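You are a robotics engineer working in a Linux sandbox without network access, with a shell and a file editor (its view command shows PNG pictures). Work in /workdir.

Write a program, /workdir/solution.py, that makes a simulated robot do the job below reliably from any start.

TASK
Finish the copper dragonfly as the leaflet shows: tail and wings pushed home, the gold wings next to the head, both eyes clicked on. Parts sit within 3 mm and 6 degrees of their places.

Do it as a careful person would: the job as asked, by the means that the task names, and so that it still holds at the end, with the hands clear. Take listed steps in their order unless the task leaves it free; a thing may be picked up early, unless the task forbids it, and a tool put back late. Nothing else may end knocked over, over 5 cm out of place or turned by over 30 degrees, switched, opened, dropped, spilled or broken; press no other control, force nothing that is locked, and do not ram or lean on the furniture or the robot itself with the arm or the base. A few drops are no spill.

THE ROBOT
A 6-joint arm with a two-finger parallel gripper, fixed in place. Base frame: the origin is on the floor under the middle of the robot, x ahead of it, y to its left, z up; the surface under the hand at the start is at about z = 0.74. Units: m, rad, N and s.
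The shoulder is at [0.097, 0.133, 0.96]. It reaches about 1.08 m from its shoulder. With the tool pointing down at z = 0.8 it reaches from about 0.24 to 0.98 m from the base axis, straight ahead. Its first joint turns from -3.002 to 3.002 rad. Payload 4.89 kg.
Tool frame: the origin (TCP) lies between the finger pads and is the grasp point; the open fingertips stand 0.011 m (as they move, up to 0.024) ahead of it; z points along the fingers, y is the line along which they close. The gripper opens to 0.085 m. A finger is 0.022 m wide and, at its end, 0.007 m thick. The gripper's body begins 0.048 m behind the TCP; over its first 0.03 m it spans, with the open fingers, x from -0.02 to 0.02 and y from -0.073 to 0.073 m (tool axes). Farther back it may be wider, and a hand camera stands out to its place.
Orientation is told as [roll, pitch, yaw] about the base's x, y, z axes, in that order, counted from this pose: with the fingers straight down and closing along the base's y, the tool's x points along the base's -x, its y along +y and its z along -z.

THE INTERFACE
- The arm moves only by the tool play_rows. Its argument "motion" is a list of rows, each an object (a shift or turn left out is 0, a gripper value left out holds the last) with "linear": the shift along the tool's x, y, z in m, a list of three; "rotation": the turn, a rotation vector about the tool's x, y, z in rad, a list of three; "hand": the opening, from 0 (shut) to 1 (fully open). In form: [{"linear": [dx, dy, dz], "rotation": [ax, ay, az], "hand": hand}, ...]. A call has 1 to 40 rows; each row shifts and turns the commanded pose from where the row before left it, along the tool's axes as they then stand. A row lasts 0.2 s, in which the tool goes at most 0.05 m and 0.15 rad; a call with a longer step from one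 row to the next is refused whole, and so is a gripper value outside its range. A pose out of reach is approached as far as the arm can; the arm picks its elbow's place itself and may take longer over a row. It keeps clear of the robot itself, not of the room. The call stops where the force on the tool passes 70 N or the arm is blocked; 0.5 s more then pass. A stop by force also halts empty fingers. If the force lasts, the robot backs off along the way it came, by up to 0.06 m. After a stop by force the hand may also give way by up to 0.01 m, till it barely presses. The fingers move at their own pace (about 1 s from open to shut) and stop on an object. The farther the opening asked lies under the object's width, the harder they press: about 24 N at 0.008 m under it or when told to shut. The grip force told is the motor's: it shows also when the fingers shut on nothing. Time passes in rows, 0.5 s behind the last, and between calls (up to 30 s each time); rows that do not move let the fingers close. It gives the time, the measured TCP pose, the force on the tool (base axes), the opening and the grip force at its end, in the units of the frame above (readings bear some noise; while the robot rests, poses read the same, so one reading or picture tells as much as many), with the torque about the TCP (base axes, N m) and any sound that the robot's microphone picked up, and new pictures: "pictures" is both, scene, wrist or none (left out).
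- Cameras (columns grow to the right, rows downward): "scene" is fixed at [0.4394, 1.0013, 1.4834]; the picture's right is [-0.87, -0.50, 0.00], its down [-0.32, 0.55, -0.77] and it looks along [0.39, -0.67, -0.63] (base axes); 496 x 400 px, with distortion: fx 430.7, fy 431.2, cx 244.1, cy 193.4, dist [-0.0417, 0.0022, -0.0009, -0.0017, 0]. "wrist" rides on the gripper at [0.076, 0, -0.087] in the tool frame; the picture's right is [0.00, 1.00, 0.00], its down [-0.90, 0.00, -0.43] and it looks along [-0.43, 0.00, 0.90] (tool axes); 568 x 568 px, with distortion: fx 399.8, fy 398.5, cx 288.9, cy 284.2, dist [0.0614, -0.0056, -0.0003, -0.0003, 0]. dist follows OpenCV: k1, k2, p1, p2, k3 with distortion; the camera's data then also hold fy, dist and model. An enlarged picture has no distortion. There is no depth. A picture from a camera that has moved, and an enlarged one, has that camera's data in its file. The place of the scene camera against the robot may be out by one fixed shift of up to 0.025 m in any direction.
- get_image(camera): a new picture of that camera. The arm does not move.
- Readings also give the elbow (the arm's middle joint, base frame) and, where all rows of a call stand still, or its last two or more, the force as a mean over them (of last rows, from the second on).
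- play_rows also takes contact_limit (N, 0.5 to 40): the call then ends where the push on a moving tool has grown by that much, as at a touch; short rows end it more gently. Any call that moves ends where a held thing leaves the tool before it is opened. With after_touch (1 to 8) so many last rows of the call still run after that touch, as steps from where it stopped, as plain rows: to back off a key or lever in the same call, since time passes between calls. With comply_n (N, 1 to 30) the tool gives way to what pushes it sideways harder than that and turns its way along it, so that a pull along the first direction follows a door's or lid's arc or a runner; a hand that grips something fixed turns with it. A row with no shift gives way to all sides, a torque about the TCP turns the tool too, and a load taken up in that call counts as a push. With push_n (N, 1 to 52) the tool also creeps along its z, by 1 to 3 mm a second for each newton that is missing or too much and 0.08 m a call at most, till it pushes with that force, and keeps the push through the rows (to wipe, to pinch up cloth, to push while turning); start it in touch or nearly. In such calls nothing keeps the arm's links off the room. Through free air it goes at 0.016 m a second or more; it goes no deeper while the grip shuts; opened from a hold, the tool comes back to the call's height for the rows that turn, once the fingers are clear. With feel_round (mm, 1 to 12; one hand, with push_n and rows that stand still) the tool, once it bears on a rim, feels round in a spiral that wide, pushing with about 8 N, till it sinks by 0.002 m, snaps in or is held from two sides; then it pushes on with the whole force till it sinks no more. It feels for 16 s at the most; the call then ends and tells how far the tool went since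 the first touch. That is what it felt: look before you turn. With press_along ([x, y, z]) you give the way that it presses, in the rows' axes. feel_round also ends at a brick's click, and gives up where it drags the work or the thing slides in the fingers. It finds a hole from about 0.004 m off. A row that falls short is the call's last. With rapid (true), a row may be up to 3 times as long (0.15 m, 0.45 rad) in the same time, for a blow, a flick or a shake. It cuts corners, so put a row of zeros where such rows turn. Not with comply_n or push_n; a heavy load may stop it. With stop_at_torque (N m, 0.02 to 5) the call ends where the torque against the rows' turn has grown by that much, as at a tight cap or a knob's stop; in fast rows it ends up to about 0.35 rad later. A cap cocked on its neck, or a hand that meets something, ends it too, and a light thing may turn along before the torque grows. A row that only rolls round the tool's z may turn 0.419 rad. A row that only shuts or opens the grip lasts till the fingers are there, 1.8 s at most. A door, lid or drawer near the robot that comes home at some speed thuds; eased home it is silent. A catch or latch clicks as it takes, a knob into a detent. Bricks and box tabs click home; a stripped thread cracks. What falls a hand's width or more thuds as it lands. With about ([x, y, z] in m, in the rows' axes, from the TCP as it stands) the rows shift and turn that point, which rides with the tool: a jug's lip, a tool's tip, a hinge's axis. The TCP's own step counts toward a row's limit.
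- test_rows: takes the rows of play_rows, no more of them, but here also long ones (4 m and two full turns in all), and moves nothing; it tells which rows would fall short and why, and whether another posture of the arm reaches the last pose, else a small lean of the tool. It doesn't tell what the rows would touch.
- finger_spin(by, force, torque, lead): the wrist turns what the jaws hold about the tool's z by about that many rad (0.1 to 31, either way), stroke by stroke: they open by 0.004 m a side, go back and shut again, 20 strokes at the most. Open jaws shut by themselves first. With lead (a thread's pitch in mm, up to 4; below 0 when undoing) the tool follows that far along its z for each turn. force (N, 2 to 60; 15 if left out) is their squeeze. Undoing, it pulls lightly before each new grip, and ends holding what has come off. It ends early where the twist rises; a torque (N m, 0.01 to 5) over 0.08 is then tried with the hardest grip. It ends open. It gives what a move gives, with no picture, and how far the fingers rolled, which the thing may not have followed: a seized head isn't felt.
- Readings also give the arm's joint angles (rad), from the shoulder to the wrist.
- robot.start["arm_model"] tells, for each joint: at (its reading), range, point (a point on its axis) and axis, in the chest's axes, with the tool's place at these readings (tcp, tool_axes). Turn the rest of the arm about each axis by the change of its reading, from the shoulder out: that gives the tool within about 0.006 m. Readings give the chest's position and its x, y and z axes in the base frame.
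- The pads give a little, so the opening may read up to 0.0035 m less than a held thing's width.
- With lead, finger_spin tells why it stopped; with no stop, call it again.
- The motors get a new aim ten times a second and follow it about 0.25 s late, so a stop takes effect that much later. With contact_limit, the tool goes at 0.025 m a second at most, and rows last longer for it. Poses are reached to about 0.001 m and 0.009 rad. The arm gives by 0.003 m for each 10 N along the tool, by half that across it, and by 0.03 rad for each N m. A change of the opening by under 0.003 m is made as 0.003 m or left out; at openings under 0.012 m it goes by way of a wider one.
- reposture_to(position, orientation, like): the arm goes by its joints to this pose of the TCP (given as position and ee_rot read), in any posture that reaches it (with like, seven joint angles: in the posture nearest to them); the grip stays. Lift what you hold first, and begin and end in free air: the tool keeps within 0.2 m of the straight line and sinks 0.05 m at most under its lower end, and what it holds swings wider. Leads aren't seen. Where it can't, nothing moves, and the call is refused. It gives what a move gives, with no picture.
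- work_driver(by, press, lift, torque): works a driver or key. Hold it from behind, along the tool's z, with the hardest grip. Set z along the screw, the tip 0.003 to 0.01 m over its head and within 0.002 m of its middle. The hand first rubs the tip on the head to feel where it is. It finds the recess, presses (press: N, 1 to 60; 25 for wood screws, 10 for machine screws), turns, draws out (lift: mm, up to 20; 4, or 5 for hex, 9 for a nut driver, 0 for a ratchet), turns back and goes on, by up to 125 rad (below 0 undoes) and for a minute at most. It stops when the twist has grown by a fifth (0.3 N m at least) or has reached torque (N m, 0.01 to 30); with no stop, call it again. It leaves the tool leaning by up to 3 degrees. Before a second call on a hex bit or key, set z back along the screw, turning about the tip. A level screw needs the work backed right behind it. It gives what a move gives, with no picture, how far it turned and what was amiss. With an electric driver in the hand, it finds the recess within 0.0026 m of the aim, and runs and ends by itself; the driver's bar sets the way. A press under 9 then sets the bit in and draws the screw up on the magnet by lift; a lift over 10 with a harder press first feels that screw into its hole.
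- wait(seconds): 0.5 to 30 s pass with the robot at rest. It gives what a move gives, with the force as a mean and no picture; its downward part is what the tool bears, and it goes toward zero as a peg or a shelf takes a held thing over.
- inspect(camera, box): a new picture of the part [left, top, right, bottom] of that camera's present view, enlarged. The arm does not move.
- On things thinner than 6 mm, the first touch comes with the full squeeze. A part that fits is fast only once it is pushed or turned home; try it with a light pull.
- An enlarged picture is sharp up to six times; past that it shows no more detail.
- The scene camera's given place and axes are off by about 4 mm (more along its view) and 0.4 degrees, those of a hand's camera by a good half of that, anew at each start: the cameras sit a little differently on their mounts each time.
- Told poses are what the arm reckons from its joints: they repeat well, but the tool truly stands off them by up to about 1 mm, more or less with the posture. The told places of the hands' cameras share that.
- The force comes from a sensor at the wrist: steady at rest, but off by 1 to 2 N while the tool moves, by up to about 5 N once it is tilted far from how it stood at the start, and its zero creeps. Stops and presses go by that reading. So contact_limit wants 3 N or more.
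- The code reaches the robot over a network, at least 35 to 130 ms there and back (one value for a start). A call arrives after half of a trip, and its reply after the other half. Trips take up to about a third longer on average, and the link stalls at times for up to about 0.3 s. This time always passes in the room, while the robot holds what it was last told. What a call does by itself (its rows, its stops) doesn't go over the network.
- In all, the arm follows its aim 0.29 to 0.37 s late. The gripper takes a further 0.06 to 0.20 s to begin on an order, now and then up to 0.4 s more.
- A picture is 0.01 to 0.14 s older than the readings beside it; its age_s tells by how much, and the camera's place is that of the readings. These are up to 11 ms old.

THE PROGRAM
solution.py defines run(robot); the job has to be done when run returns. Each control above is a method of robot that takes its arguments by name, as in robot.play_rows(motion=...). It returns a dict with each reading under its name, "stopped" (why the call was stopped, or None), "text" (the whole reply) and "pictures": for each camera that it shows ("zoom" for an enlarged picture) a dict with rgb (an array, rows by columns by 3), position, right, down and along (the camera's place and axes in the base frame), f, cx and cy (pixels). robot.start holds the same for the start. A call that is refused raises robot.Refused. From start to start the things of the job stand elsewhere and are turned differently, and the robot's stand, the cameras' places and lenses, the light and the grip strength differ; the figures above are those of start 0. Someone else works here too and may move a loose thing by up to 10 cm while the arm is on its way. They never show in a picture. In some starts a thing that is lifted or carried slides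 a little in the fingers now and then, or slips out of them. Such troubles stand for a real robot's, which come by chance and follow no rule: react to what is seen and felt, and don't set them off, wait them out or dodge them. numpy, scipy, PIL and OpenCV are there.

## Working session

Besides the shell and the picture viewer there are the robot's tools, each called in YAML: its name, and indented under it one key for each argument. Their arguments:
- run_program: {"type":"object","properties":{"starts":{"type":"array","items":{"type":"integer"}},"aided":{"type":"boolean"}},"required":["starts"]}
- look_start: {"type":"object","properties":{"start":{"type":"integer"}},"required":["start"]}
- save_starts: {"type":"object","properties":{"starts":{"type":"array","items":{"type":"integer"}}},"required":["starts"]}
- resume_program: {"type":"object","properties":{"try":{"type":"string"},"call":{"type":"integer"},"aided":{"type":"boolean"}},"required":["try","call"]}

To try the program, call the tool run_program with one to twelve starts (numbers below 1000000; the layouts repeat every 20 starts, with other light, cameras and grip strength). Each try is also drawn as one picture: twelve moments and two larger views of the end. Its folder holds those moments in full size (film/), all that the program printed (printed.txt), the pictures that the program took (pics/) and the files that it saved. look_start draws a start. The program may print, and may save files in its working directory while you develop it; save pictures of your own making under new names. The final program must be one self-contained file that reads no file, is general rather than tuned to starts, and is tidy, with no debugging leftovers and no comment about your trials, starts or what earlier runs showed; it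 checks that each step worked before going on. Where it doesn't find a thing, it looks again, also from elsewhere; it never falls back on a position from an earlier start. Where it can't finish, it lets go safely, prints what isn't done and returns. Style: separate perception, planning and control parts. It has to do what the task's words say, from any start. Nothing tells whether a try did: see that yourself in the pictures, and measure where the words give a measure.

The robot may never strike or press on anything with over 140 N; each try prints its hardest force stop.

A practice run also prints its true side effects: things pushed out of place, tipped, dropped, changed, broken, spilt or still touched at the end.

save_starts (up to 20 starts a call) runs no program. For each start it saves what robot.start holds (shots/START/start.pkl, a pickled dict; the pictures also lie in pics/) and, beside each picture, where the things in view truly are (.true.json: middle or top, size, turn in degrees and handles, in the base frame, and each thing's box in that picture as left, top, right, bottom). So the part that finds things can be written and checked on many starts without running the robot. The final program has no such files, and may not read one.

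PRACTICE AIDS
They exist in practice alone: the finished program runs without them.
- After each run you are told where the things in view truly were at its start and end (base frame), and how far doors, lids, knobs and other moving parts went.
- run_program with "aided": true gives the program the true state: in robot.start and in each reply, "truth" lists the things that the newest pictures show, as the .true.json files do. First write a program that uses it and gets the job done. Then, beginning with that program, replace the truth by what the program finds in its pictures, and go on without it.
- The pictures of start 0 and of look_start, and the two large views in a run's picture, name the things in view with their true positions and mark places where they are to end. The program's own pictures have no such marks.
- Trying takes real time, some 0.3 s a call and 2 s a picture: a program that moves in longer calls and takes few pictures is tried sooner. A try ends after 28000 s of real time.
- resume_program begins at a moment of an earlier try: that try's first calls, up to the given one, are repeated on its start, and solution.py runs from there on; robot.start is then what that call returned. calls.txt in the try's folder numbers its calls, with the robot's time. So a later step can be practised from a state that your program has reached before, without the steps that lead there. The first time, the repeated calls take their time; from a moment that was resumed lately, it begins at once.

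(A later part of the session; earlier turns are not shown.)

```bash
cd /workdir && cat src/20_kit.py
```

```text
# ======================================================================================
# The kit and the hand
# ======================================================================================

TABLE_HEIGHT = 0.74
TABLE_SIZE = np.array([0.715, 1.29])
BODY_HEIGHT = 140 * MM
STONE_HEIGHT = 44 * MM
BOARD_HEIGHT = 18 * MM
RACK_HEIGHT = 34 * MM
FULL_GAP = 85 * MM


def socket(x, y, z, azimuth, rise):
    """A socket's mouth on the body; its x axis points out of the hole."""
    return frame(np.array([x, y, z]) * MM) @ turn(Z * azimuth * DEG) @ turn(-Y * rise * DEG)


# The body's frame lies on the thorax's axis over the middle of the stone, x toward the head.
TAIL_SEAT = socket(-49.2, 0, 7.55, 180, 16)
WING_MOUTHS = ([socket(-17.4, side * 30.05, 9.6, side * 105, 18) for side in (1, -1)]
               + [socket(16.3, side * 30.33, 9.6, side * 79, 18) for side in (1, -1)])
WING_SEATS = [mouth @ frame(X * 1.7 * MM) for mouth in WING_MOUTHS]  # a tab is longer than its hole
HEAD_SEAT = frame((46 * MM, 0, -7 * MM)) @ turn(Z * 90 * DEG)
EYE_SEATS = [frame((side * 13.5 * MM, 0, 23 * MM)) for side in (1, -1)]  # in the head's frame

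WING_SOCKETS = [apply(mouth, box((-24, 0), 15, 10) * MM) / MM for mouth in WING_MOUTHS]
BODY = Shape(WING_SOCKETS + [
    apply(TAIL_SEAT, lathe([(-22, 7.75), (-0.5, 7.75), (0, 7.25)], 0, 36) * MM) / MM,
    np.vstack([box((42.5, 49.5), 7, (-7, 3.5)), box((43.5, 48.5), 5, (5,))]),
    round_box((23, 53), 10, (-13, -7), 0.7),
    lathe([(-28, 9), (-18, 11.4), (5, 12.5), (22, 11.5), (30, 7)], 0)])
STONE = Shape([round_box(120, 150, (-140, -96), 3)])
REED = Shape([np.vstack([box((-19, -5), (5, 19), (-96,)), box((-20, -6), (-41,), (-41,)), box((-19, -5), (61,), (-49,))]),
              np.vstack([box((-18, -4), (4, 18), (-50,)), box(14, 14, (-10,))])])
BODY_BULK = Shape(WING_SOCKETS + [solid / MM for solid in REED.solids] + [
    apply(TAIL_SEAT, box((-22, 0), 15.5, 15.5) * MM) / MM,
    box((42.5, 49.5), 7, (-7, 5)), box((23, 53), 10, (-13, -7)),
    lathe([(-28, 10), (5, 13.5), (22, 12.5), (30, 7.5)], 0, 8), box(120, 150, (-140, -96))])

# The leaflet's frame lies in the middle of the sheet's lower edge; the sheet leans toward +x.
SHEET = Shape([np.vstack([box((0, 1), 420, (0,)), box((133, 134), 420, (265,))])])
LEAFLET_BULK = Shape([np.vstack([box((-4, 200), 430, (0,)), box((126, 175), 440, (278,))])])

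# A board's frame lies on the table under its middle, with the gold wing's rack toward -y.
BOARD = Shape([box(170, 235, (0, 18))])


def board_bulk(side):
    """A board with its posts; the wings on it point toward +x (side 1) or -x (side -1)."""
    posts = [box((-52, -37), (y - 5, y + 5), (18, 29)) for y in (-82, 3)]
    posts += [box((14, 24), (y - 16, y + 16), (18, 32)) for y in (-82, 3)]
    if side > 0:
        posts += [box((x - 5, x + 5), (74, 102), (18, 35)) for x in (-42, 45)]
    else:
        posts += [box((-42, -34), (83, 91), (18, 33))]
    return Shape([solid * (side, 1, 1) for solid in posts + [box(170, 235, (0, 18))]])


def wing_shape(length, half_widths):
    """A wing: origin at the shoulder, the tab along -x, the blade along +x."""
    stations = 25 + (length - 25) * np.array([0, .1, .2, .3, .4, .5, .6, .7, .8, .88, .95, 1])
    blade = [(x, side * w) for x, w in zip(stations, half_widths) for side in (1, -1)]
    return Shape([np.vstack([box((-18.5, 0), 9, 4), box((-20,), 7, 2)]),
                  round_box((0, 26), 12, 9, 1), prism(blade, (-0.4, 0.4))])


def veined(wing, length, spans):
    """The wing with the pairs of veins on its blade, which reach out by the spans."""
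    veins = []
    for (root, span), side in itertools.product(zip(np.linspace(36, length - 27, 6), spans), (1, -1)):
        ends, across = np.array([(root + 1.5, span / 8), (root + 12, span)]), unit((span, -12)) / 2
        veins.append(prism(np.vstack([ends + across, ends - across]) * (1, side), (-0.7, 0.7)))
    return Shape([solid / MM for solid in wing.solids] + veins)


def tail_shape():
    """The tail: origin at the shoulder, the pin along -x, the beads along +x."""
    solids = [lathe([(-20.4, 2.8), (-18.5, 4), (0, 4)], 0)]
    for bead in range(8):
        x, r = 14.5 * bead, 7.8 - 0.41 * bead
        end = [(x + 12, r), (x + 14.5, 0.79 * r)] if bead < 7 else [(x + 10, r), (119.6, 1.7)]
        solids.append(lathe([(x, 0.84 * r), (x + 3, r)] + end, 0))
    return Shape(solids)


def head_shape():
    """The head: origin under the collar, the eye pins side by side along x."""
    angles = np.arange(32) * np.pi / 16
    ring = np.c_[np.cos(angles), np.sin(angles)]
    ring = np.sign(ring) * np.abs(ring) ** 0.79
    layers = [(17.8, 8.5, 12.5), (24.1, 11.5, 16), (24.1, 11.5, 21), (22, 10.5, 23)]
    pin = lathe([(22, 2.6), (27.9, 2.6), (29, 1.9)], sides=16)
    return Shape([lathe([(0, 11), (15, 11)], sides=32),
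                  np.vstack([prism(ring * (a, b), (z,)) for a, b, z in layers]),
                  pin + 13.5 * X, pin - 13.5 * X], crease=42 * DEG)


def fingertip(gap):
    """How far the fingertips stand ahead of the TCP at this opening."""
    return np.sqrt((57 * MM) ** 2 - (gap / 2 - 6 * MM) ** 2) - 32.8 * MM


def finger_shape(gap):
    half, tip = gap / 2 / MM, fingertip(gap) / MM
    finger = [box(22, (half, half + 7), (tip - 38, tip)),
              box(16, (half + 6, half + 14), (tip - 40, tip - 6)),
              np.vstack([box(30, (half, half + 20), (tip - 37,)),
                         box(40, (half, half + 36), (tip - 48,)), box(40, (5, 76), (-70,))])]
    return Shape([solid * (1, side, 1) for solid in finger for side in (1, -1)])


@lru_cache(maxsize=64)
def hand_spheres(gap):
    """Rows of x, y, z and radius that cover the hand, with room to spare behind the fingers."""
    half, tip = gap / 2 / MM, fingertip(gap) / MM
    side = [(x, half + 3.5, tip - 3.5 - z, 3.5) for x in (-7.5, -2.5, 2.5, 7.5) for z in range(0, 36, 5)]
    side += [(0, half + 7, tip - z, 9) for z in (17, 26, 35)]
    side += [(x, y, z, 17) for x in (-8, 8)
             for y, z in np.linspace((half + 19, tip - 50), (57 + half / 8, -70), 4)]
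    side += [(0, 22, -68, 26), (0, 22, -92, 30)]
    middle = [(82, 0, -101, 28), (52, 0, -113, 16)] + [(0, 0, z, 46) for z in range(-120, -290, -24)]
    return np.vstack([side, np.array(side) * (1, -1, 1, 1), middle]) * MM


@dataclass(eq=False)
class Grasp:
    tool: np.ndarray  # the tool's pose in the part's frame
    width: float
    cost: float = 0.0
    lean: float = 0.0


def grasps(point, width, overlap, spins, leans, cost=0.0, tipped=(0,)):
    """Grasps from above on a point of a part, leaning about the line along which the jaws close.

    The part may lie `tipped` over about that line. The lowest corner of the pads reaches `overlap`
    past the point. Millimetres and degrees.
    """
    found = []
    for spin, tip, lean in itertools.product(spins, np.array(tipped) * DEG, np.array(leans) * DEG):
        sine, cosine = abs(np.sin(lean)), np.cos(lean)
        from_side = np.clip(overlap * (1 - 0.62 * cosine) / max(sine, 1e-3), 3, 11)
        from_tip = (overlap - from_side * sine) / cosine
        tool = (frame(np.array(point) * MM) @ turn(Z * spin * DEG) @ turn(Y * (np.pi + tip + lean))
                @ frame((np.sign(lean) * (11 - from_side) * MM, 0, from_tip * MM - fingertip(width * MM))))
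        found.append(Grasp(tool, width * MM, cost, tip + lean))
    return found


@dataclass(eq=False)
class Kind:
    name: str
    colour: str
    shape: Shape
    bulk: Shape        # a plain outer form, for keeping clear of it
    symmetries: list   # turns that leave it looking and fitting the same
    rests: list        # the ways it can lie on a level surface at z = 0, the handiest first
    grasps: list
    axis: np.ndarray   # the way it comes off its seat
    depth: float       # how far it travels from first meeting its seat until it is home
    play: tuple        # by how many degrees it can rock on its seat, about each axis
    racked: bool = False
    snaps: bool = False
    close_up: Shape = None  # the shape with details that show only from near by
    makeshifts: tuple = ()  # grasps that serve only to fetch it out of an awkward place
    berths: tuple = ()      # other ways to set it down: on its side, or so little tilted that it rights itself

    @property
    def lead(self):
        """The point that meets the seat first."""
        return -self.axis * self.depth * self.racked

    @cached_property
    def size(self):
        return np.linalg.norm(np.ptp(self.shape.corners, axis=0))

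    @cached_property
    def skin(self):
        """Points spread over the edges of its bulk."""
        points = np.vstack([np.linspace(a, b, int(np.linalg.norm(b - a) / 0.012) + 2)
                            for a, b in self.bulk.corners[self.bulk.ends]])
        return points[np.unique(np.floor(points / 0.009), axis=0, return_index=True)[1]]


def spins_about(axis, count):
    return [turn(axis * 2 * np.pi * k / count) for k in range(count)]


def resting(shape, rotvec):
    pose = turn(np.array(rotvec) * DEG)
    return frame(-Z * apply(pose, shape.corners)[:, 2].min()) @ pose


def either_way(*angles):
    return [0, *angles, *(-angle for angle in angles)]


def wing_kind(name, colour, length, half_widths, veins):
    shape, half = wing_shape(length, half_widths), max(half_widths)
    blade = [(x, side * w) for x, w in ((26, 7), (55, half), (length - 15, half), (length, 8)) for side in (1, -1)]
    bulk = Shape([box((-20, 0), 9, 4), box((0, 26), 12, 9), prism(blade, (-2, 2))])
    by_block = (grasps((13, 0, 0), 12, 10, (0,), either_way(10, 20))
                + grasps((13, 0, 0), 12, 10, (180,), either_way(10, 20), cost=0.3)
                + grasps((13, 0, 0), 12, 3, (0,), either_way(10, 20, 35), cost=0.8)
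                + grasps((13, 0, 0), 12, 3, (180,), either_way(10, 20, 35), cost=1.1))
    flat = (grasps((13, 0, 1.5), 12, 4.5, (0, 180), (50, -50, 65, -65))
            + grasps((-10, 0, 2), 9, 5.5, (0, 180), either_way(25, 50), cost=3))
    on_edge = [replace(grasp, tool=turn(X * np.pi / 2) @ grasp.tool)
               for x, width, overlap, cost in ((13, 9, 4, 1), (length / 2, 2, -4, 3), (length - 25, 2, 0, 4))
               for grasp in grasps((x, 0, 0), width, overlap, (0, 180), (0,), cost, either_way(25))]
    return Kind(name, colour, shape, bulk, spins_about(X, 2), [resting(shape, (0, 1, 0))], by_block, X, 20 * MM,
                (0.5, 2, 0.7), racked=True, close_up=veined(shape, length, veins), makeshifts=(*flat, *on_edge))


def tail_kind():
    shape = tail_shape()
    bulk = Shape([lathe([(-20, 4), (0, 4)], 0, 8), lathe([(0, 8), (120, 5)], 0, 8)])
    by_beads = (grasps((29, 0, 0), 14.6, 10, (0,), either_way(12, 24, 36))
                + grasps((29, 0, 0), 14.6, 10, (180,), either_way(12, 24, 36), cost=0.3)
                + grasps((29, 0, 0), 14.6, 5.5, (0, 180), either_way(18, 36), cost=0.8)
                + grasps((48, 0, 0), 13.6, 5, (0, 180), either_way(24), cost=1.1))
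    anywhere = tuple(grasp for x, width, overlap in ((-10, 8, 5), (10, 15.6, 6), (50, 13, 5), (80, 11.6, 4), (105, 10, 3.5))
                     for grasp in grasps((x, 0, 0), width, overlap, (0, 180), either_way(25, 50), abs(x - 45) / 30))
    return Kind("tail", "copper", shape, bulk, spins_about(X, 24), [resting(shape, (0, 1.6, 0))],
                by_beads, X, 20 * MM, (0.1, 1.5, 0.7), racked=True, makeshifts=anywhere)


def head_kind():
    shape = head_shape()
    plate = [(sx * x, sy * y) for x, y in ((24.3, 5), (15, 11.5)) for sx in (1, -1) for sy in (1, -1)]
    bulk = Shape([lathe([(0, 11.5), (13, 11.5)], sides=8), prism(plate, (13, 23)), box(32, 5, (23, 29))])
    by_sides = (grasps((0, 0, 18.5), 23, 12, (0,), either_way(12, 24, 36, 50, 64))
                + grasps((0, 0, 18.5), 23, 3, (0,), either_way(12, 24), cost=2)
                + grasps((0, 0, 18.5), 23, 6, (0,), either_way(20, 40), cost=0.2, tipped=(180,)))
    by_ends = (grasps((0, 0, 18.5), 49, 12, (90,), either_way(15, 30, 44, 60), cost=0.1)
               + grasps((0, 0, 18.5), 49, 9.5, (90,), either_way(15, 30, 44, 55), cost=0.3, tipped=(87, -87))
               + grasps((0, 0, 18.5), 49, 8, (90,), either_way(22, 42), cost=0.4, tipped=(145, -145, 180)))
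    by_collar = (grasps((0, 0, 0), 22, 8, 90 + np.array(either_way(18, 32, 45)), (0,), cost=1, tipped=(90, -90))
                 + grasps((0, 0, 0), 22, 10.5, (45, 90, 135), either_way(20, 35), cost=0.8, tipped=(180,)))
    by_top = (grasps((0, 0, 26), 32.2, 2.2, (90,), (0,), cost=3, tipped=either_way(10))
              + grasps((0, 0, 21), 23, 2.5, (0,), either_way(12, 24), cost=3.5))
    return Kind("head", "copper", shape, bulk, spins_about(Z, 2),
                [resting(shape, (tilt, 0, 0)) for tilt in (0, 87, 145, 180)], by_sides + by_ends + by_collar + by_top,
                Z, 12 * MM, (0.5, 0.5, 2), berths=(resting(shape, (16, 0, 0)), resting(shape, (87, 0, 0))))


def eye_kind():
    shape = Shape([lathe([(0, 8.5), (9.3, 8.5), (13.4, 7.05), (15.9, 3.6), (16.5, 0.5)], sides=32)])
    by_side = (grasps((0, 0, 6), 17, 4, (0,), either_way(12, 24))
               + grasps((0, 0, 6), 17, 4, (0,), (40, -40, 54, -54, 66, -66), cost=0.2)
               + grasps((0, 0, 12), 17, 6.5, (0,), (0,), cost=0.4, tipped=(90, -90))
               + grasps((0, 0, 12.5), 17, 3.7, (0,), (0,), cost=1, tipped=(70, -70))
               + grasps((0, 0, 5), 17, 6.5, (0,), either_way(20, 40), cost=0.4, tipped=(90, -90)))
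    return Kind("eye", "blue", shape, Shape([lathe([(0, 8.8), (16.5, 8.8)], sides=12)]), spins_about(Z, 24),
                [resting(shape, (tilt, 0, 0)) for tilt in (0, 90)], by_side, Z, 6 * MM, (0.5, 0.5, 0.1),
                snaps=True, berths=(resting(shape, (30, 0, 0)),))


GREEN_WING = wing_kind("green wing", "green", 115, (6.6, 10.9, 14.5, 17.4, 19.5, 20.8, 21, 20, 17.4, 13.8, 9.2, 3),
                       (13.4, 15.8, 17, 17, 15.8, 13))
GOLD_WING = wing_kind("gold wing", "gold", 130, (4.9, 8.7, 11.7, 13.9, 15.1, 15.5, 15.1, 14, 11.9, 9.4, 6.4, 2.3),
                      (9.2, 11.3, 12.4, 12.5, 11.4, 8.8))
TAIL, HEAD, EYE = tail_kind(), head_kind(), eye_kind()


@dataclass(eq=False)
class Step:
    name: str
    kind: Kind
    seat: np.ndarray   # in the frame of the part that it goes on
    on: "Step" = None  # the step that fitted that part; None for the body


HEAD_STEP = Step("head", HEAD, HEAD_SEAT)
STEPS = [Step("tail", TAIL, TAIL_SEAT),
         Step("left green wing", GREEN_WING, WING_SEATS[0]), Step("right green wing", GREEN_WING, WING_SEATS[1]),
         Step("left gold wing", GOLD_WING, WING_SEATS[2]), Step("right gold wing", GOLD_WING, WING_SEATS[3]),
         HEAD_STEP,
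         Step("left eye", EYE, EYE_SEATS[0], HEAD_STEP), Step("right eye", EYE, EYE_SEATS[1], HEAD_STEP)]


@dataclass(eq=False)
class Part:
    kind: Kind
    pose: np.ndarray

    @property
    def middle(self):
        return apply(self.pose, self.kind.shape.middle)
```

```bash
cd /workdir && cat src/60_moves.py
```

```text
HOVER = 35 * MM     # how far behind its grasp the open hand waits
LIFT = 30 * MM      # how far a part is raised straight up from where it lies
RUN_UP = 16 * MM    # how far from its seat a part is lined up with it
REGRASP = 3.0       # the cost of setting a part down on its way


@dataclass
class Hold:
    """A way to have the hand on a part in a certain place."""
    grasp: Grasp
    pose: np.ndarray  # the part's, with the symmetry that suits the grasp
    opening: float
    leave: np.ndarray  # the shift with which the part is taken from there, or brought there in reverse
    cost: float

    @property
    def tool(self):
        return self.pose @ self.grasp.tool


def find_holds(space, kind, pose, leave, grasp_list):
    """For each grasp that can be had on a part at this pose, the best hold."""
    holds, with_part = {}, space.including([(kind.bulk, pose)])
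    for grasp in grasp_list:
        options = []
        for symmetry in kind.symmetries:
            tool = pose @ symmetry @ grasp.tool
            tilt = np.arccos(np.clip(-tool[2, 2], -1, 1))
            if tilt > 1.6 or any(space.kinematics.joints(p) is None for p in (tool, frame(leave) @ tool)):
                continue
            for play, narrow in ((12 * MM, 0), (7 * MM, 0.5)):
                hand = hand_spheres(grasp.width + play)
                gap = space.clearance(backed(tool, 6 * MM), hand)
                if gap > 1.5 * MM and space.clearance(tool, hand) > 0:
                    cost = (grasp.cost + 2 * min(grasp.lean ** 2, 1) + tilt ** 2 + narrow
                            + 2.5 * max(1 - gap / (6 * MM), 0) + space.kinematics.strain(tool))
                    options.append(Hold(grasp, pose @ symmetry, grasp.width + play, leave, cost))
                if abs(gap) > 5 * MM:
                    break
        for hold in sorted(options, key=lambda hold: hold.cost)[:4]:
            hand = hand_spheres(hold.opening)
            if (all(with_part.clearance(p, hand) > 0 for p in straight(hold.tool, backed(hold.tool, HOVER), 0.01))
                    and all(space.clearance(p, hand) > 0 for p in straight(hold.tool, frame(leave) @ hold.tool, 0.01))
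                    and all(space.way_up(p, hand, Space.SKY, 0.006)
                            for p in (backed(hold.tool, HOVER), frame(leave) @ hold.tool))):
                holds[grasp] = hold
                break
    return holds


def seat_holds(space, kind, seat, grasp_list):
    """Holds for pushing a part home; a push wants a firm grasp that leans little."""
    holds = find_holds(space, kind, seat, seat[:3, :3] @ kind.axis * (kind.depth + RUN_UP), grasp_list)
    return {grasp: replace(hold, cost=hold.cost + grasp.cost ** 2 + 5 * min(grasp.lean ** 2, 1))
            for grasp, hold in holds.items()}


def cheapest(holds, onward):
    """The least sum of a hold's cost and the cost of going on with its grasp, and that grasp."""
    return min(((hold.cost + onward[grasp].cost, grasp) for grasp, hold in holds.items() if grasp in onward),
               key=lambda pair: pair[0], default=(np.inf, None))


@dataclass
class Move:
    """Taking a part up, to be set down again at `stopover` or else brought to its seat."""
    part: Part
    pick: Hold
    stopover: Hold
    cost: float


class Planner:
    """Chooses how each part gets from where it lies to its seat."""

    def __init__(self, kinematics, scene):
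        self.kinematics, self.scene = kinematics, scene
        self.failures = Counter()  # how often each grasp has gone amiss

    def space(self, without=None, before=None):
        """The space as it is, or as it will be once the steps before the given one are done."""
        scene = self.scene
        coming = [step for step in STEPS[:STEPS.index(before)] if step not in scene.fitted] if before else []
        return Space(self.kinematics, scene.table,
                     scene.obstacles(without) + [(step.kind.bulk, scene.pose_of(step)) for step in coming])

    def free_spots(self, part=None, count=3):
        """Roomy places on the table, near the part (else the body) and well away from the table's edges."""
        scene = self.scene
        spots = scene.clearings[scene.from_edge(scene.clearings) > 0.08]
        space = Space(self.kinematics, 0, self.space(part, STEPS[-1]).obstacles)
        room = np.min([space.room(np.c_[spots + Z * height, np.zeros(len(spots))]) for height in (0.02, 0.16)], axis=0)
        radius = np.linalg.norm((spots - self.kinematics.shoulder)[:, :2], axis=1)
        cost = (20 * np.maximum(0.12 - room, 0) + 8 * np.maximum(np.abs(radius - 0.65) - 0.13, 0)
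                + 6 * np.maximum(0.28 - scene.from_edge(spots), 0)
                + np.linalg.norm(spots - (part.middle if part else scene.body[:3, 3]), axis=1))
        chosen = []
        for index in np.argsort(cost):
            if room[index] > 0.05 and all(np.linalg.norm(spots[index] - other) > 0.09 for other in chosen):
                chosen.append(spots[index])
        return chosen[:count]

    def stopovers(self, part, step, picks, seats):
        """For each grasp, where best to set the part down, costed with the rest of its way."""
        kind, space = part.kind, self.space(part, step)
        attitudes = [yaw @ kind.rests[0] for yaw in spins_about(Z, 1 if kind.snaps else 8)]
        if part.pose[2, :3] @ kind.rests[0][2, :3] < 0.95:
            attitudes += [yaw @ berth for yaw in spins_about(Z, 8) for berth in kind.berths]
        onward = {}
        for spot in self.free_spots(part):
            places = [find_holds(space, kind, frame(spot) @ attitude, Z * LIFT, kind.grasps) for attitude in attitudes]
            for following in (seats, onward):
                for holds, (rest_of_way, _) in zip(places, [cheapest(holds, following) for holds in places]):
                    for grasp, hold in holds.items():
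                        cost = hold.cost + REGRASP + rest_of_way
                        if cost < (onward[grasp].cost - 0.3 if grasp in onward else np.inf):
                            onward[grasp] = replace(hold, cost=cost)
            if onward.keys() & picks.keys():
                break
        return onward

    def picks(self, space, part):
        """The holds for taking a part up; those that have failed before cost more."""
        kind = part.kind
        holds = find_holds(space, kind, part.pose, Z * LIFT, kind.grasps)
        for lift in (LIFT, LIFT / 4):
            if all(self.failures[grasp] for grasp in holds):
                holds = find_holds(space, kind, part.pose, Z * lift, [*kind.grasps, *kind.makeshifts]) | holds
        return {grasp: replace(hold, cost=hold.cost + self.failures[grasp]) for grasp, hold in holds.items()}

    def move(self, part, step, early=False):
        """The first leg of the part's cheapest way to the step's seat.

        With `early`, a leg to a stopover is made now, and all else when it is the step's turn.
        """
        kind, later = part.kind, self.space(part, step)
        seats, picks = seat_holds(later, kind, self.scene.seat_of(step), kind.grasps), self.picks(later, part)
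        cost, grasp = cheapest(picks, seats)
        best = Move(part, picks.get(grasp), None, cost)
        if not seats or cost <= REGRASP + min(hold.cost for hold in seats.values()):
            return best
        if early:
            picks = self.picks(self.space(part), part)
        stopovers = self.stopovers(part, step, picks, seats) if picks else {}
        cost, grasp = cheapest(picks, stopovers)
        if cost < best.cost:
            return Move(part, picks[grasp], stopovers[grasp], cost)
        if picks and not best.pick:
            pick = min(picks.values(), key=lambda hold: hold.cost)
            return Move(part, pick, self.resting_hold(kind, pick.grasp), 10 * REGRASP)
        return best

    def moves(self, kind, early=False):
        """The moves for the open steps of one kind, with like parts shared out at the least cost."""
        steps = [step for step in STEPS if step.kind is kind and step not in self.scene.fitted]
        parts = [part for part in self.scene.loose if part.kind is kind]
        table = {(part, step): self.move(part, step, early) for part in parts for step in steps}
        return min(([table[pair] for pair in zip(order, steps)] for order in itertools.permutations(parts)),
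                   key=lambda moves: sum(min(move.cost, 99) for move in moves))

    def resting_hold(self, kind, grasp):
        """How to lay down a part, however it sits in the hand; at worst it topples as it is let go."""
        space, spots = self.space(), self.free_spots()
        hanging = resting(kind.shape, rotvec_of(turn(Y * np.pi) @ inv(grasp.tool)) / DEG)
        for drop, rest, spot in itertools.product(np.array([0, 5, 12, 24]) * MM, kind.rests + [hanging], spots):
            holds = [hold for yaw in spins_about(Z, 8) for hold in
                     find_holds(space, kind, frame(spot + Z * drop) @ yaw @ rest, Z * LIFT, [grasp]).values()
                     if hold.tool[2, 2] < -0.7]
            if holds:
                return min(holds, key=lambda hold: hold.cost)
        raise Trouble(f"there is nowhere to lay the {kind.name} down")
```

```bash
cd /workdir && cat src/80_job.py
```

```text
class Job:
    """Works through the leaflet's steps, checking each and starting over from what it sees."""

    HOME = 1.3 * MM   # a part that stands off its seat by less is home
    ATTEMPTS = 14     # how many are made at one step

    def __init__(self, robot):
        self.arm, self.scene, self.troubles = Arm(robot), Scene(), (Trouble, robot.Refused)
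        self.planner = Planner(Kinematics(robot.start), self.scene)
        self.scout = Scout(self.arm, self.scene, self.planner)
        self.snapped = set()
        self.doubt = Trouble("nothing is known yet")  # why the scene can't be trusted, or None

    # ---- Taking and laying down ----

    def close_on(self, part, hold):
        """Brings the open hand onto a part, correcting by a last look from close by, and grips it."""
        arm = self.arm
        arm.grip(hold.opening)
        arm.go(self.planner.space(), backed(hold.tool, HOVER))
        part.pose = hold.pose
        if part in self.scene.loose:
            self.scout.track_part(part, arm.look_at(apply(part.pose, part.kind.skin), 0.015))
        tool = part.pose @ hold.grasp.tool
        arm.settle(backed(tool, 0.022), Z * 0.02)
        arm.slide(backed(arm.aim, -0.022), 2.5 * MM, contact_limit=4)
        if distance(arm.tool, tool) > 3.5 * MM:
            raise Trouble(f"the fingers met something on the way to the {part.kind.name}")
        arm.grip(0)
        if abs(arm.gap - hold.grasp.width) > 3 * MM:
            arm.grip(hold.opening)
            raise Trouble(f"the fingers did not close on the {part.kind.name} as they should")
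        in_hand = inv(arm.tool) @ part.pose
        arm.held = Part(part.kind, rigid(frame(-Y * (in_hand @ hold.grasp.tool)[1, 3]) @ in_hand))

    def take(self, move):
        arm, part = self.arm, move.part
        self.scout.track_part(part, self.scout.part_view(apply(part.pose, part.kind.skin), 0, 1.35, 0.02))
        self.close_on(part, move.pick)
        self.scene.loose.remove(part)
        arm.travel(straight(arm.aim, frame(move.pick.leave) @ arm.aim, 0.005), contact_limit=8)
        self.scout.look_in_hand()

    def let_go(self, opening):
        self.arm.release(opening)
        self.arm.travel(straight(self.arm.aim, backed(self.arm.aim, HOVER), 0.005), contact_limit=5)

    def lower(self, hold):
        """Lowers the held part until it touches, lets go, and sees how it has come to lie."""
        arm, kind = self.arm, self.arm.held.kind
        if not arm.slide(frame(-Z * 0.03) @ hold.pose @ inv(arm.held.pose), MM, contact_limit=3):
            raise Trouble(f"there is no table under the {kind.name}")
        self.let_go(max(hold.opening, 0.045))
        if not self.scout.find_part(kind, apply(hold.pose, kind.shape.middle)):
            raise Trouble(f"the {kind.name} did not stay where it was laid")

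    def lay_down(self, hold):
        """Sets the held part down as planned, allowing for how it really sits in the fingers."""
        arm, space = self.arm, self.planner.space()
        above = frame(Z * LIFT) @ hold.pose @ inv(arm.held.pose)
        if space.clearance(above, arm.load) <= 0:
            raise Misheld(f"the {arm.held.kind.name} has turned in the fingers")
        arm.go(space, above, low=True)
        self.scout.look_in_hand()
        arm.travel(straight(arm.aim, frame(Z * 0.008) @ hold.pose @ inv(arm.held.pose), 0.005), contact_limit=5)
        self.lower(hold)

    def put_aside(self):
        """Sets the held part down in the open, however it may hang in the fingers."""
        arm = self.arm
        hold = self.planner.resting_hold(arm.held.kind, self.present_grasp())
        arm.go(self.planner.space(), frame(Z * 0.8 * arm.held.kind.size) @ hold.tool)
        self.lower(hold)

    # ---- Fitting ----

    def present_grasp(self):
        return Grasp(inv(self.arm.held.pose), round(self.arm.gap, 3))

    def seat_hold(self, step):
        grasp = self.present_grasp()
        holds = seat_holds(self.planner.space(step), step.kind, self.scene.seat_of(step), [grasp])
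        if not holds:
            raise Misheld(f"the {step.name} can't be fitted as it sits in the fingers")
        return holds[grasp]

    def push(self, step):
        """Pushes the held part along its seat's axis until it resists; true if it has gone in."""
        arm, scene, kind = self.arm, self.scene, step.kind
        axis = scene.seat_of(step)[:3, :3] @ kind.axis
        goal = frame(-axis * (scene.standing_off(step, arm.tool @ arm.held.pose) + 0.012)) @ arm.aim
        arm.heard = ""
        arm.slide(goal, MM, contact_limit=5 if kind.snaps else 7)
        if abs(scene.standing_off(step, arm.tool @ arm.held.pose)) > self.HOME:
            self.scout.look_in_hand(drift=axis)
        gone_in = "snap" in arm.heard or scene.engaged(step, arm.tool @ arm.held.pose)
        if gone_in and kind.snaps:
            arm.slide(goal, MM, contact_limit=15)
            if "snap" in arm.heard:
                self.snapped.add(step)
        return gone_in

    def insert(self, step):
        """Brings the held part to its seat and pushes it home."""
        arm, scene, scout, kind = self.arm, self.scene, self.scout, step.kind
        self.snapped.discard(step)
        scout.sight_seat(step, self.seat_hold(step).tool)
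        scout.look_in_hand()
        hold = self.seat_hold(step)
        symmetry = inv(scene.seat_of(step)) @ hold.pose

        def before_seat(gap, aside=(0, 0)):
            shift = kind.axis * (kind.depth + gap) + (aside[0] * Y + aside[1] * np.cross(kind.axis, Y)) * MM
            return scene.seat_of(step) @ symmetry @ frame(shift) @ inv(arm.held.pose)

        arm.go(self.planner.space(), before_seat(RUN_UP))
        for aside in ((0, 0), (0, 1.5), (0, -1.5), (1.5, 0), (-1.5, 0)):
            arm.travel(straight(arm.aim, before_seat(8 * MM), 0.005), contact_limit=6)
            scout.track_body(scout.look_in_hand(apply(scene.body, BODY.centres)))
            arm.settle(before_seat(4 * MM, aside), apply(arm.held.pose, kind.lead))
            lined_up, gone_in = arm.aim, False
            try:
                gone_in = self.push(step)
            finally:
                if not gone_in:
                    arm.slide(lined_up, 0.005, contact_limit=12)
            if gone_in:
                scene.fitted[step] = inv(scene.body) @ scene.seat_of(step)
                return self.let_go(hold.opening)
        raise Misheld(f"the {step.name} does not go in")

    def push_again(self, step):
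        """Takes hold of a part that stands off its seat and pushes it on."""
        part, space = Part(step.kind, self.scene.pose_of(step)), self.planner.space(step)
        holds = find_holds(space, part.kind, part.pose, np.zeros(3), part.kind.grasps)
        if not holds:
            raise Trouble(f"the {step.name} is out of the fingers' reach")
        hold = min(holds.values(), key=lambda hold: hold.cost)
        self.close_on(part, hold)
        try:
            self.push(step)
        finally:
            self.let_go(hold.opening)

    def press(self, step):
        """Presses on top of an eye with the shut fingers."""
        arm, space = self.arm, self.planner.space(step)
        top = apply(self.scene.pose_of(step), Z * step.kind.shape.corners[:, 2].max())
        tools = [frame(top) @ spin @ turn(Y * (np.pi + lean * DEG)) @ frame((np.sign(lean) * 0.006, 0, -fingertip(0)))
                 for lean in either_way(12, 24) for spin in spins_about(Z, 12)]
        tool = next((tool for tool in tools if min(space.clearance(frame(Z * height) @ tool, hand_spheres(0))
                                                   for height in (-0.001, 0.03)) > 4 * MM), None)
        if tool is None:
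            raise Trouble(f"the {step.name} is out of the fingers' reach")
        arm.grip(0)
        arm.go(self.planner.space(), frame(Z * 0.012) @ tool)
        if arm.slide(frame(-Z * 0.02) @ tool, MM, contact_limit=24):
            self.snapped.add(step)
        arm.travel([frame(Z * 0.025) @ tool])

    # ---- The whole job ----

    def is_done(self, step):
        return (step in self.scene.fitted and self.scene.standing_off(step, self.scene.pose_of(step)) < self.HOME
                and (step in self.snapped or not step.kind.snaps))

    def open_steps(self):
        return [step for step in STEPS if not self.is_done(step)]

    def carry(self, move, step=None):
        """Makes one leg of a part's way; a grasp that goes amiss is less welcome next time."""
        try:
            self.take(move)
            if move.stopover:
                self.lay_down(move.stopover)
            else:
                self.insert(step)
        except Trouble:
            self.planner.failures[move.pick.grasp] += 1
            raise

    def make_way(self):
        """Moves out the small parts that the wings would make hard to reach."""
        for kind in (HEAD, EYE):
            for _ in range(4):
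                move = next((move for move in self.planner.moves(kind, early=True) if move.stopover), None)
                if move is None:
                    break
                self.carry(move)

    def advance(self, step):
        if step in self.scene.fitted:
            (self.press if step.kind.snaps else self.push_again)(step)
        elif self.arm.held:
            self.insert(step)
        else:
            moves = self.planner.moves(step.kind)
            if not moves or moves[0].pick is None:
                raise Trouble(f"the {step.name} is {'out of reach' if moves else 'not to be seen'}")
            self.carry(moves[0], step)
        if step in self.scene.fitted:
            last = step is STEPS[-1] or not self.open_steps()
            self.scout.inspect([other for other in STEPS if other in self.scene.fitted
                                and (last or other.kind.axis @ step.kind.axis > 0)])

    def start_over(self):
        """Finds out anew how everything stands."""
        arm = self.arm
        self.rise()
        if arm.held and isinstance(self.doubt, Misheld):
            self.put_aside()
        if not arm.held:
            arm.grip(FULL_GAP)
        self.scout.take_stock()
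        self.scout.inspect([step for step in STEPS if step in self.scene.fitted])
        due = [step.kind for step in self.open_steps()[:1] if step not in self.scene.fitted]
        if arm.held and arm.held.kind not in due:
            self.put_aside()
        if not arm.held and any(step.kind.racked for step in self.open_steps()):
            self.make_way()

    def rise(self):
        arm, space = self.arm, self.planner.space()
        way = space.way_up(arm.aim, arm.load, Space.SKY + 0.04, 0.003)
        arm.travel(way or straight(arm.aim, backed(arm.aim, HOVER)), contact_limit=8)

    def work(self):
        attempts = Counter()
        while self.doubt or self.open_steps():
            step = (self.open_steps() or [None])[0]
            attempts[step] += 1
            if attempts[step] > self.ATTEMPTS:
                return
            try:
                if self.doubt:
                    self.start_over()
                    self.doubt = None
                if self.open_steps():
                    self.advance(self.open_steps()[0])
            except self.troubles as trouble:
                print(f"Looking again, as {trouble}.")
                self.doubt = trouble

    def lower_here(self):
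        """Lets go of the held part on whatever is under it."""
        self.arm.slide(frame(-Z * (self.arm.aim[2, 3] - self.scene.table)) @ self.arm.aim, 2 * MM, contact_limit=3)
        self.let_go(self.arm.gap + 0.015)

    def finish(self):
        """Frees the hand, takes it clear and tells what is left to do."""
        for way_to_let_go in (self.put_aside, self.lower_here):
            if self.arm.held:
                with suppress(*self.troubles):
                    way_to_let_go()
        with suppress(*self.troubles):
            self.rise()
        left = [step.name for step in self.open_steps()]
        print("Not done: " + ", ".join(left) + "." if left else "The dragonfly is finished.")


def run(robot):
    job = Job(robot)
    job.work()
    job.finish()
```

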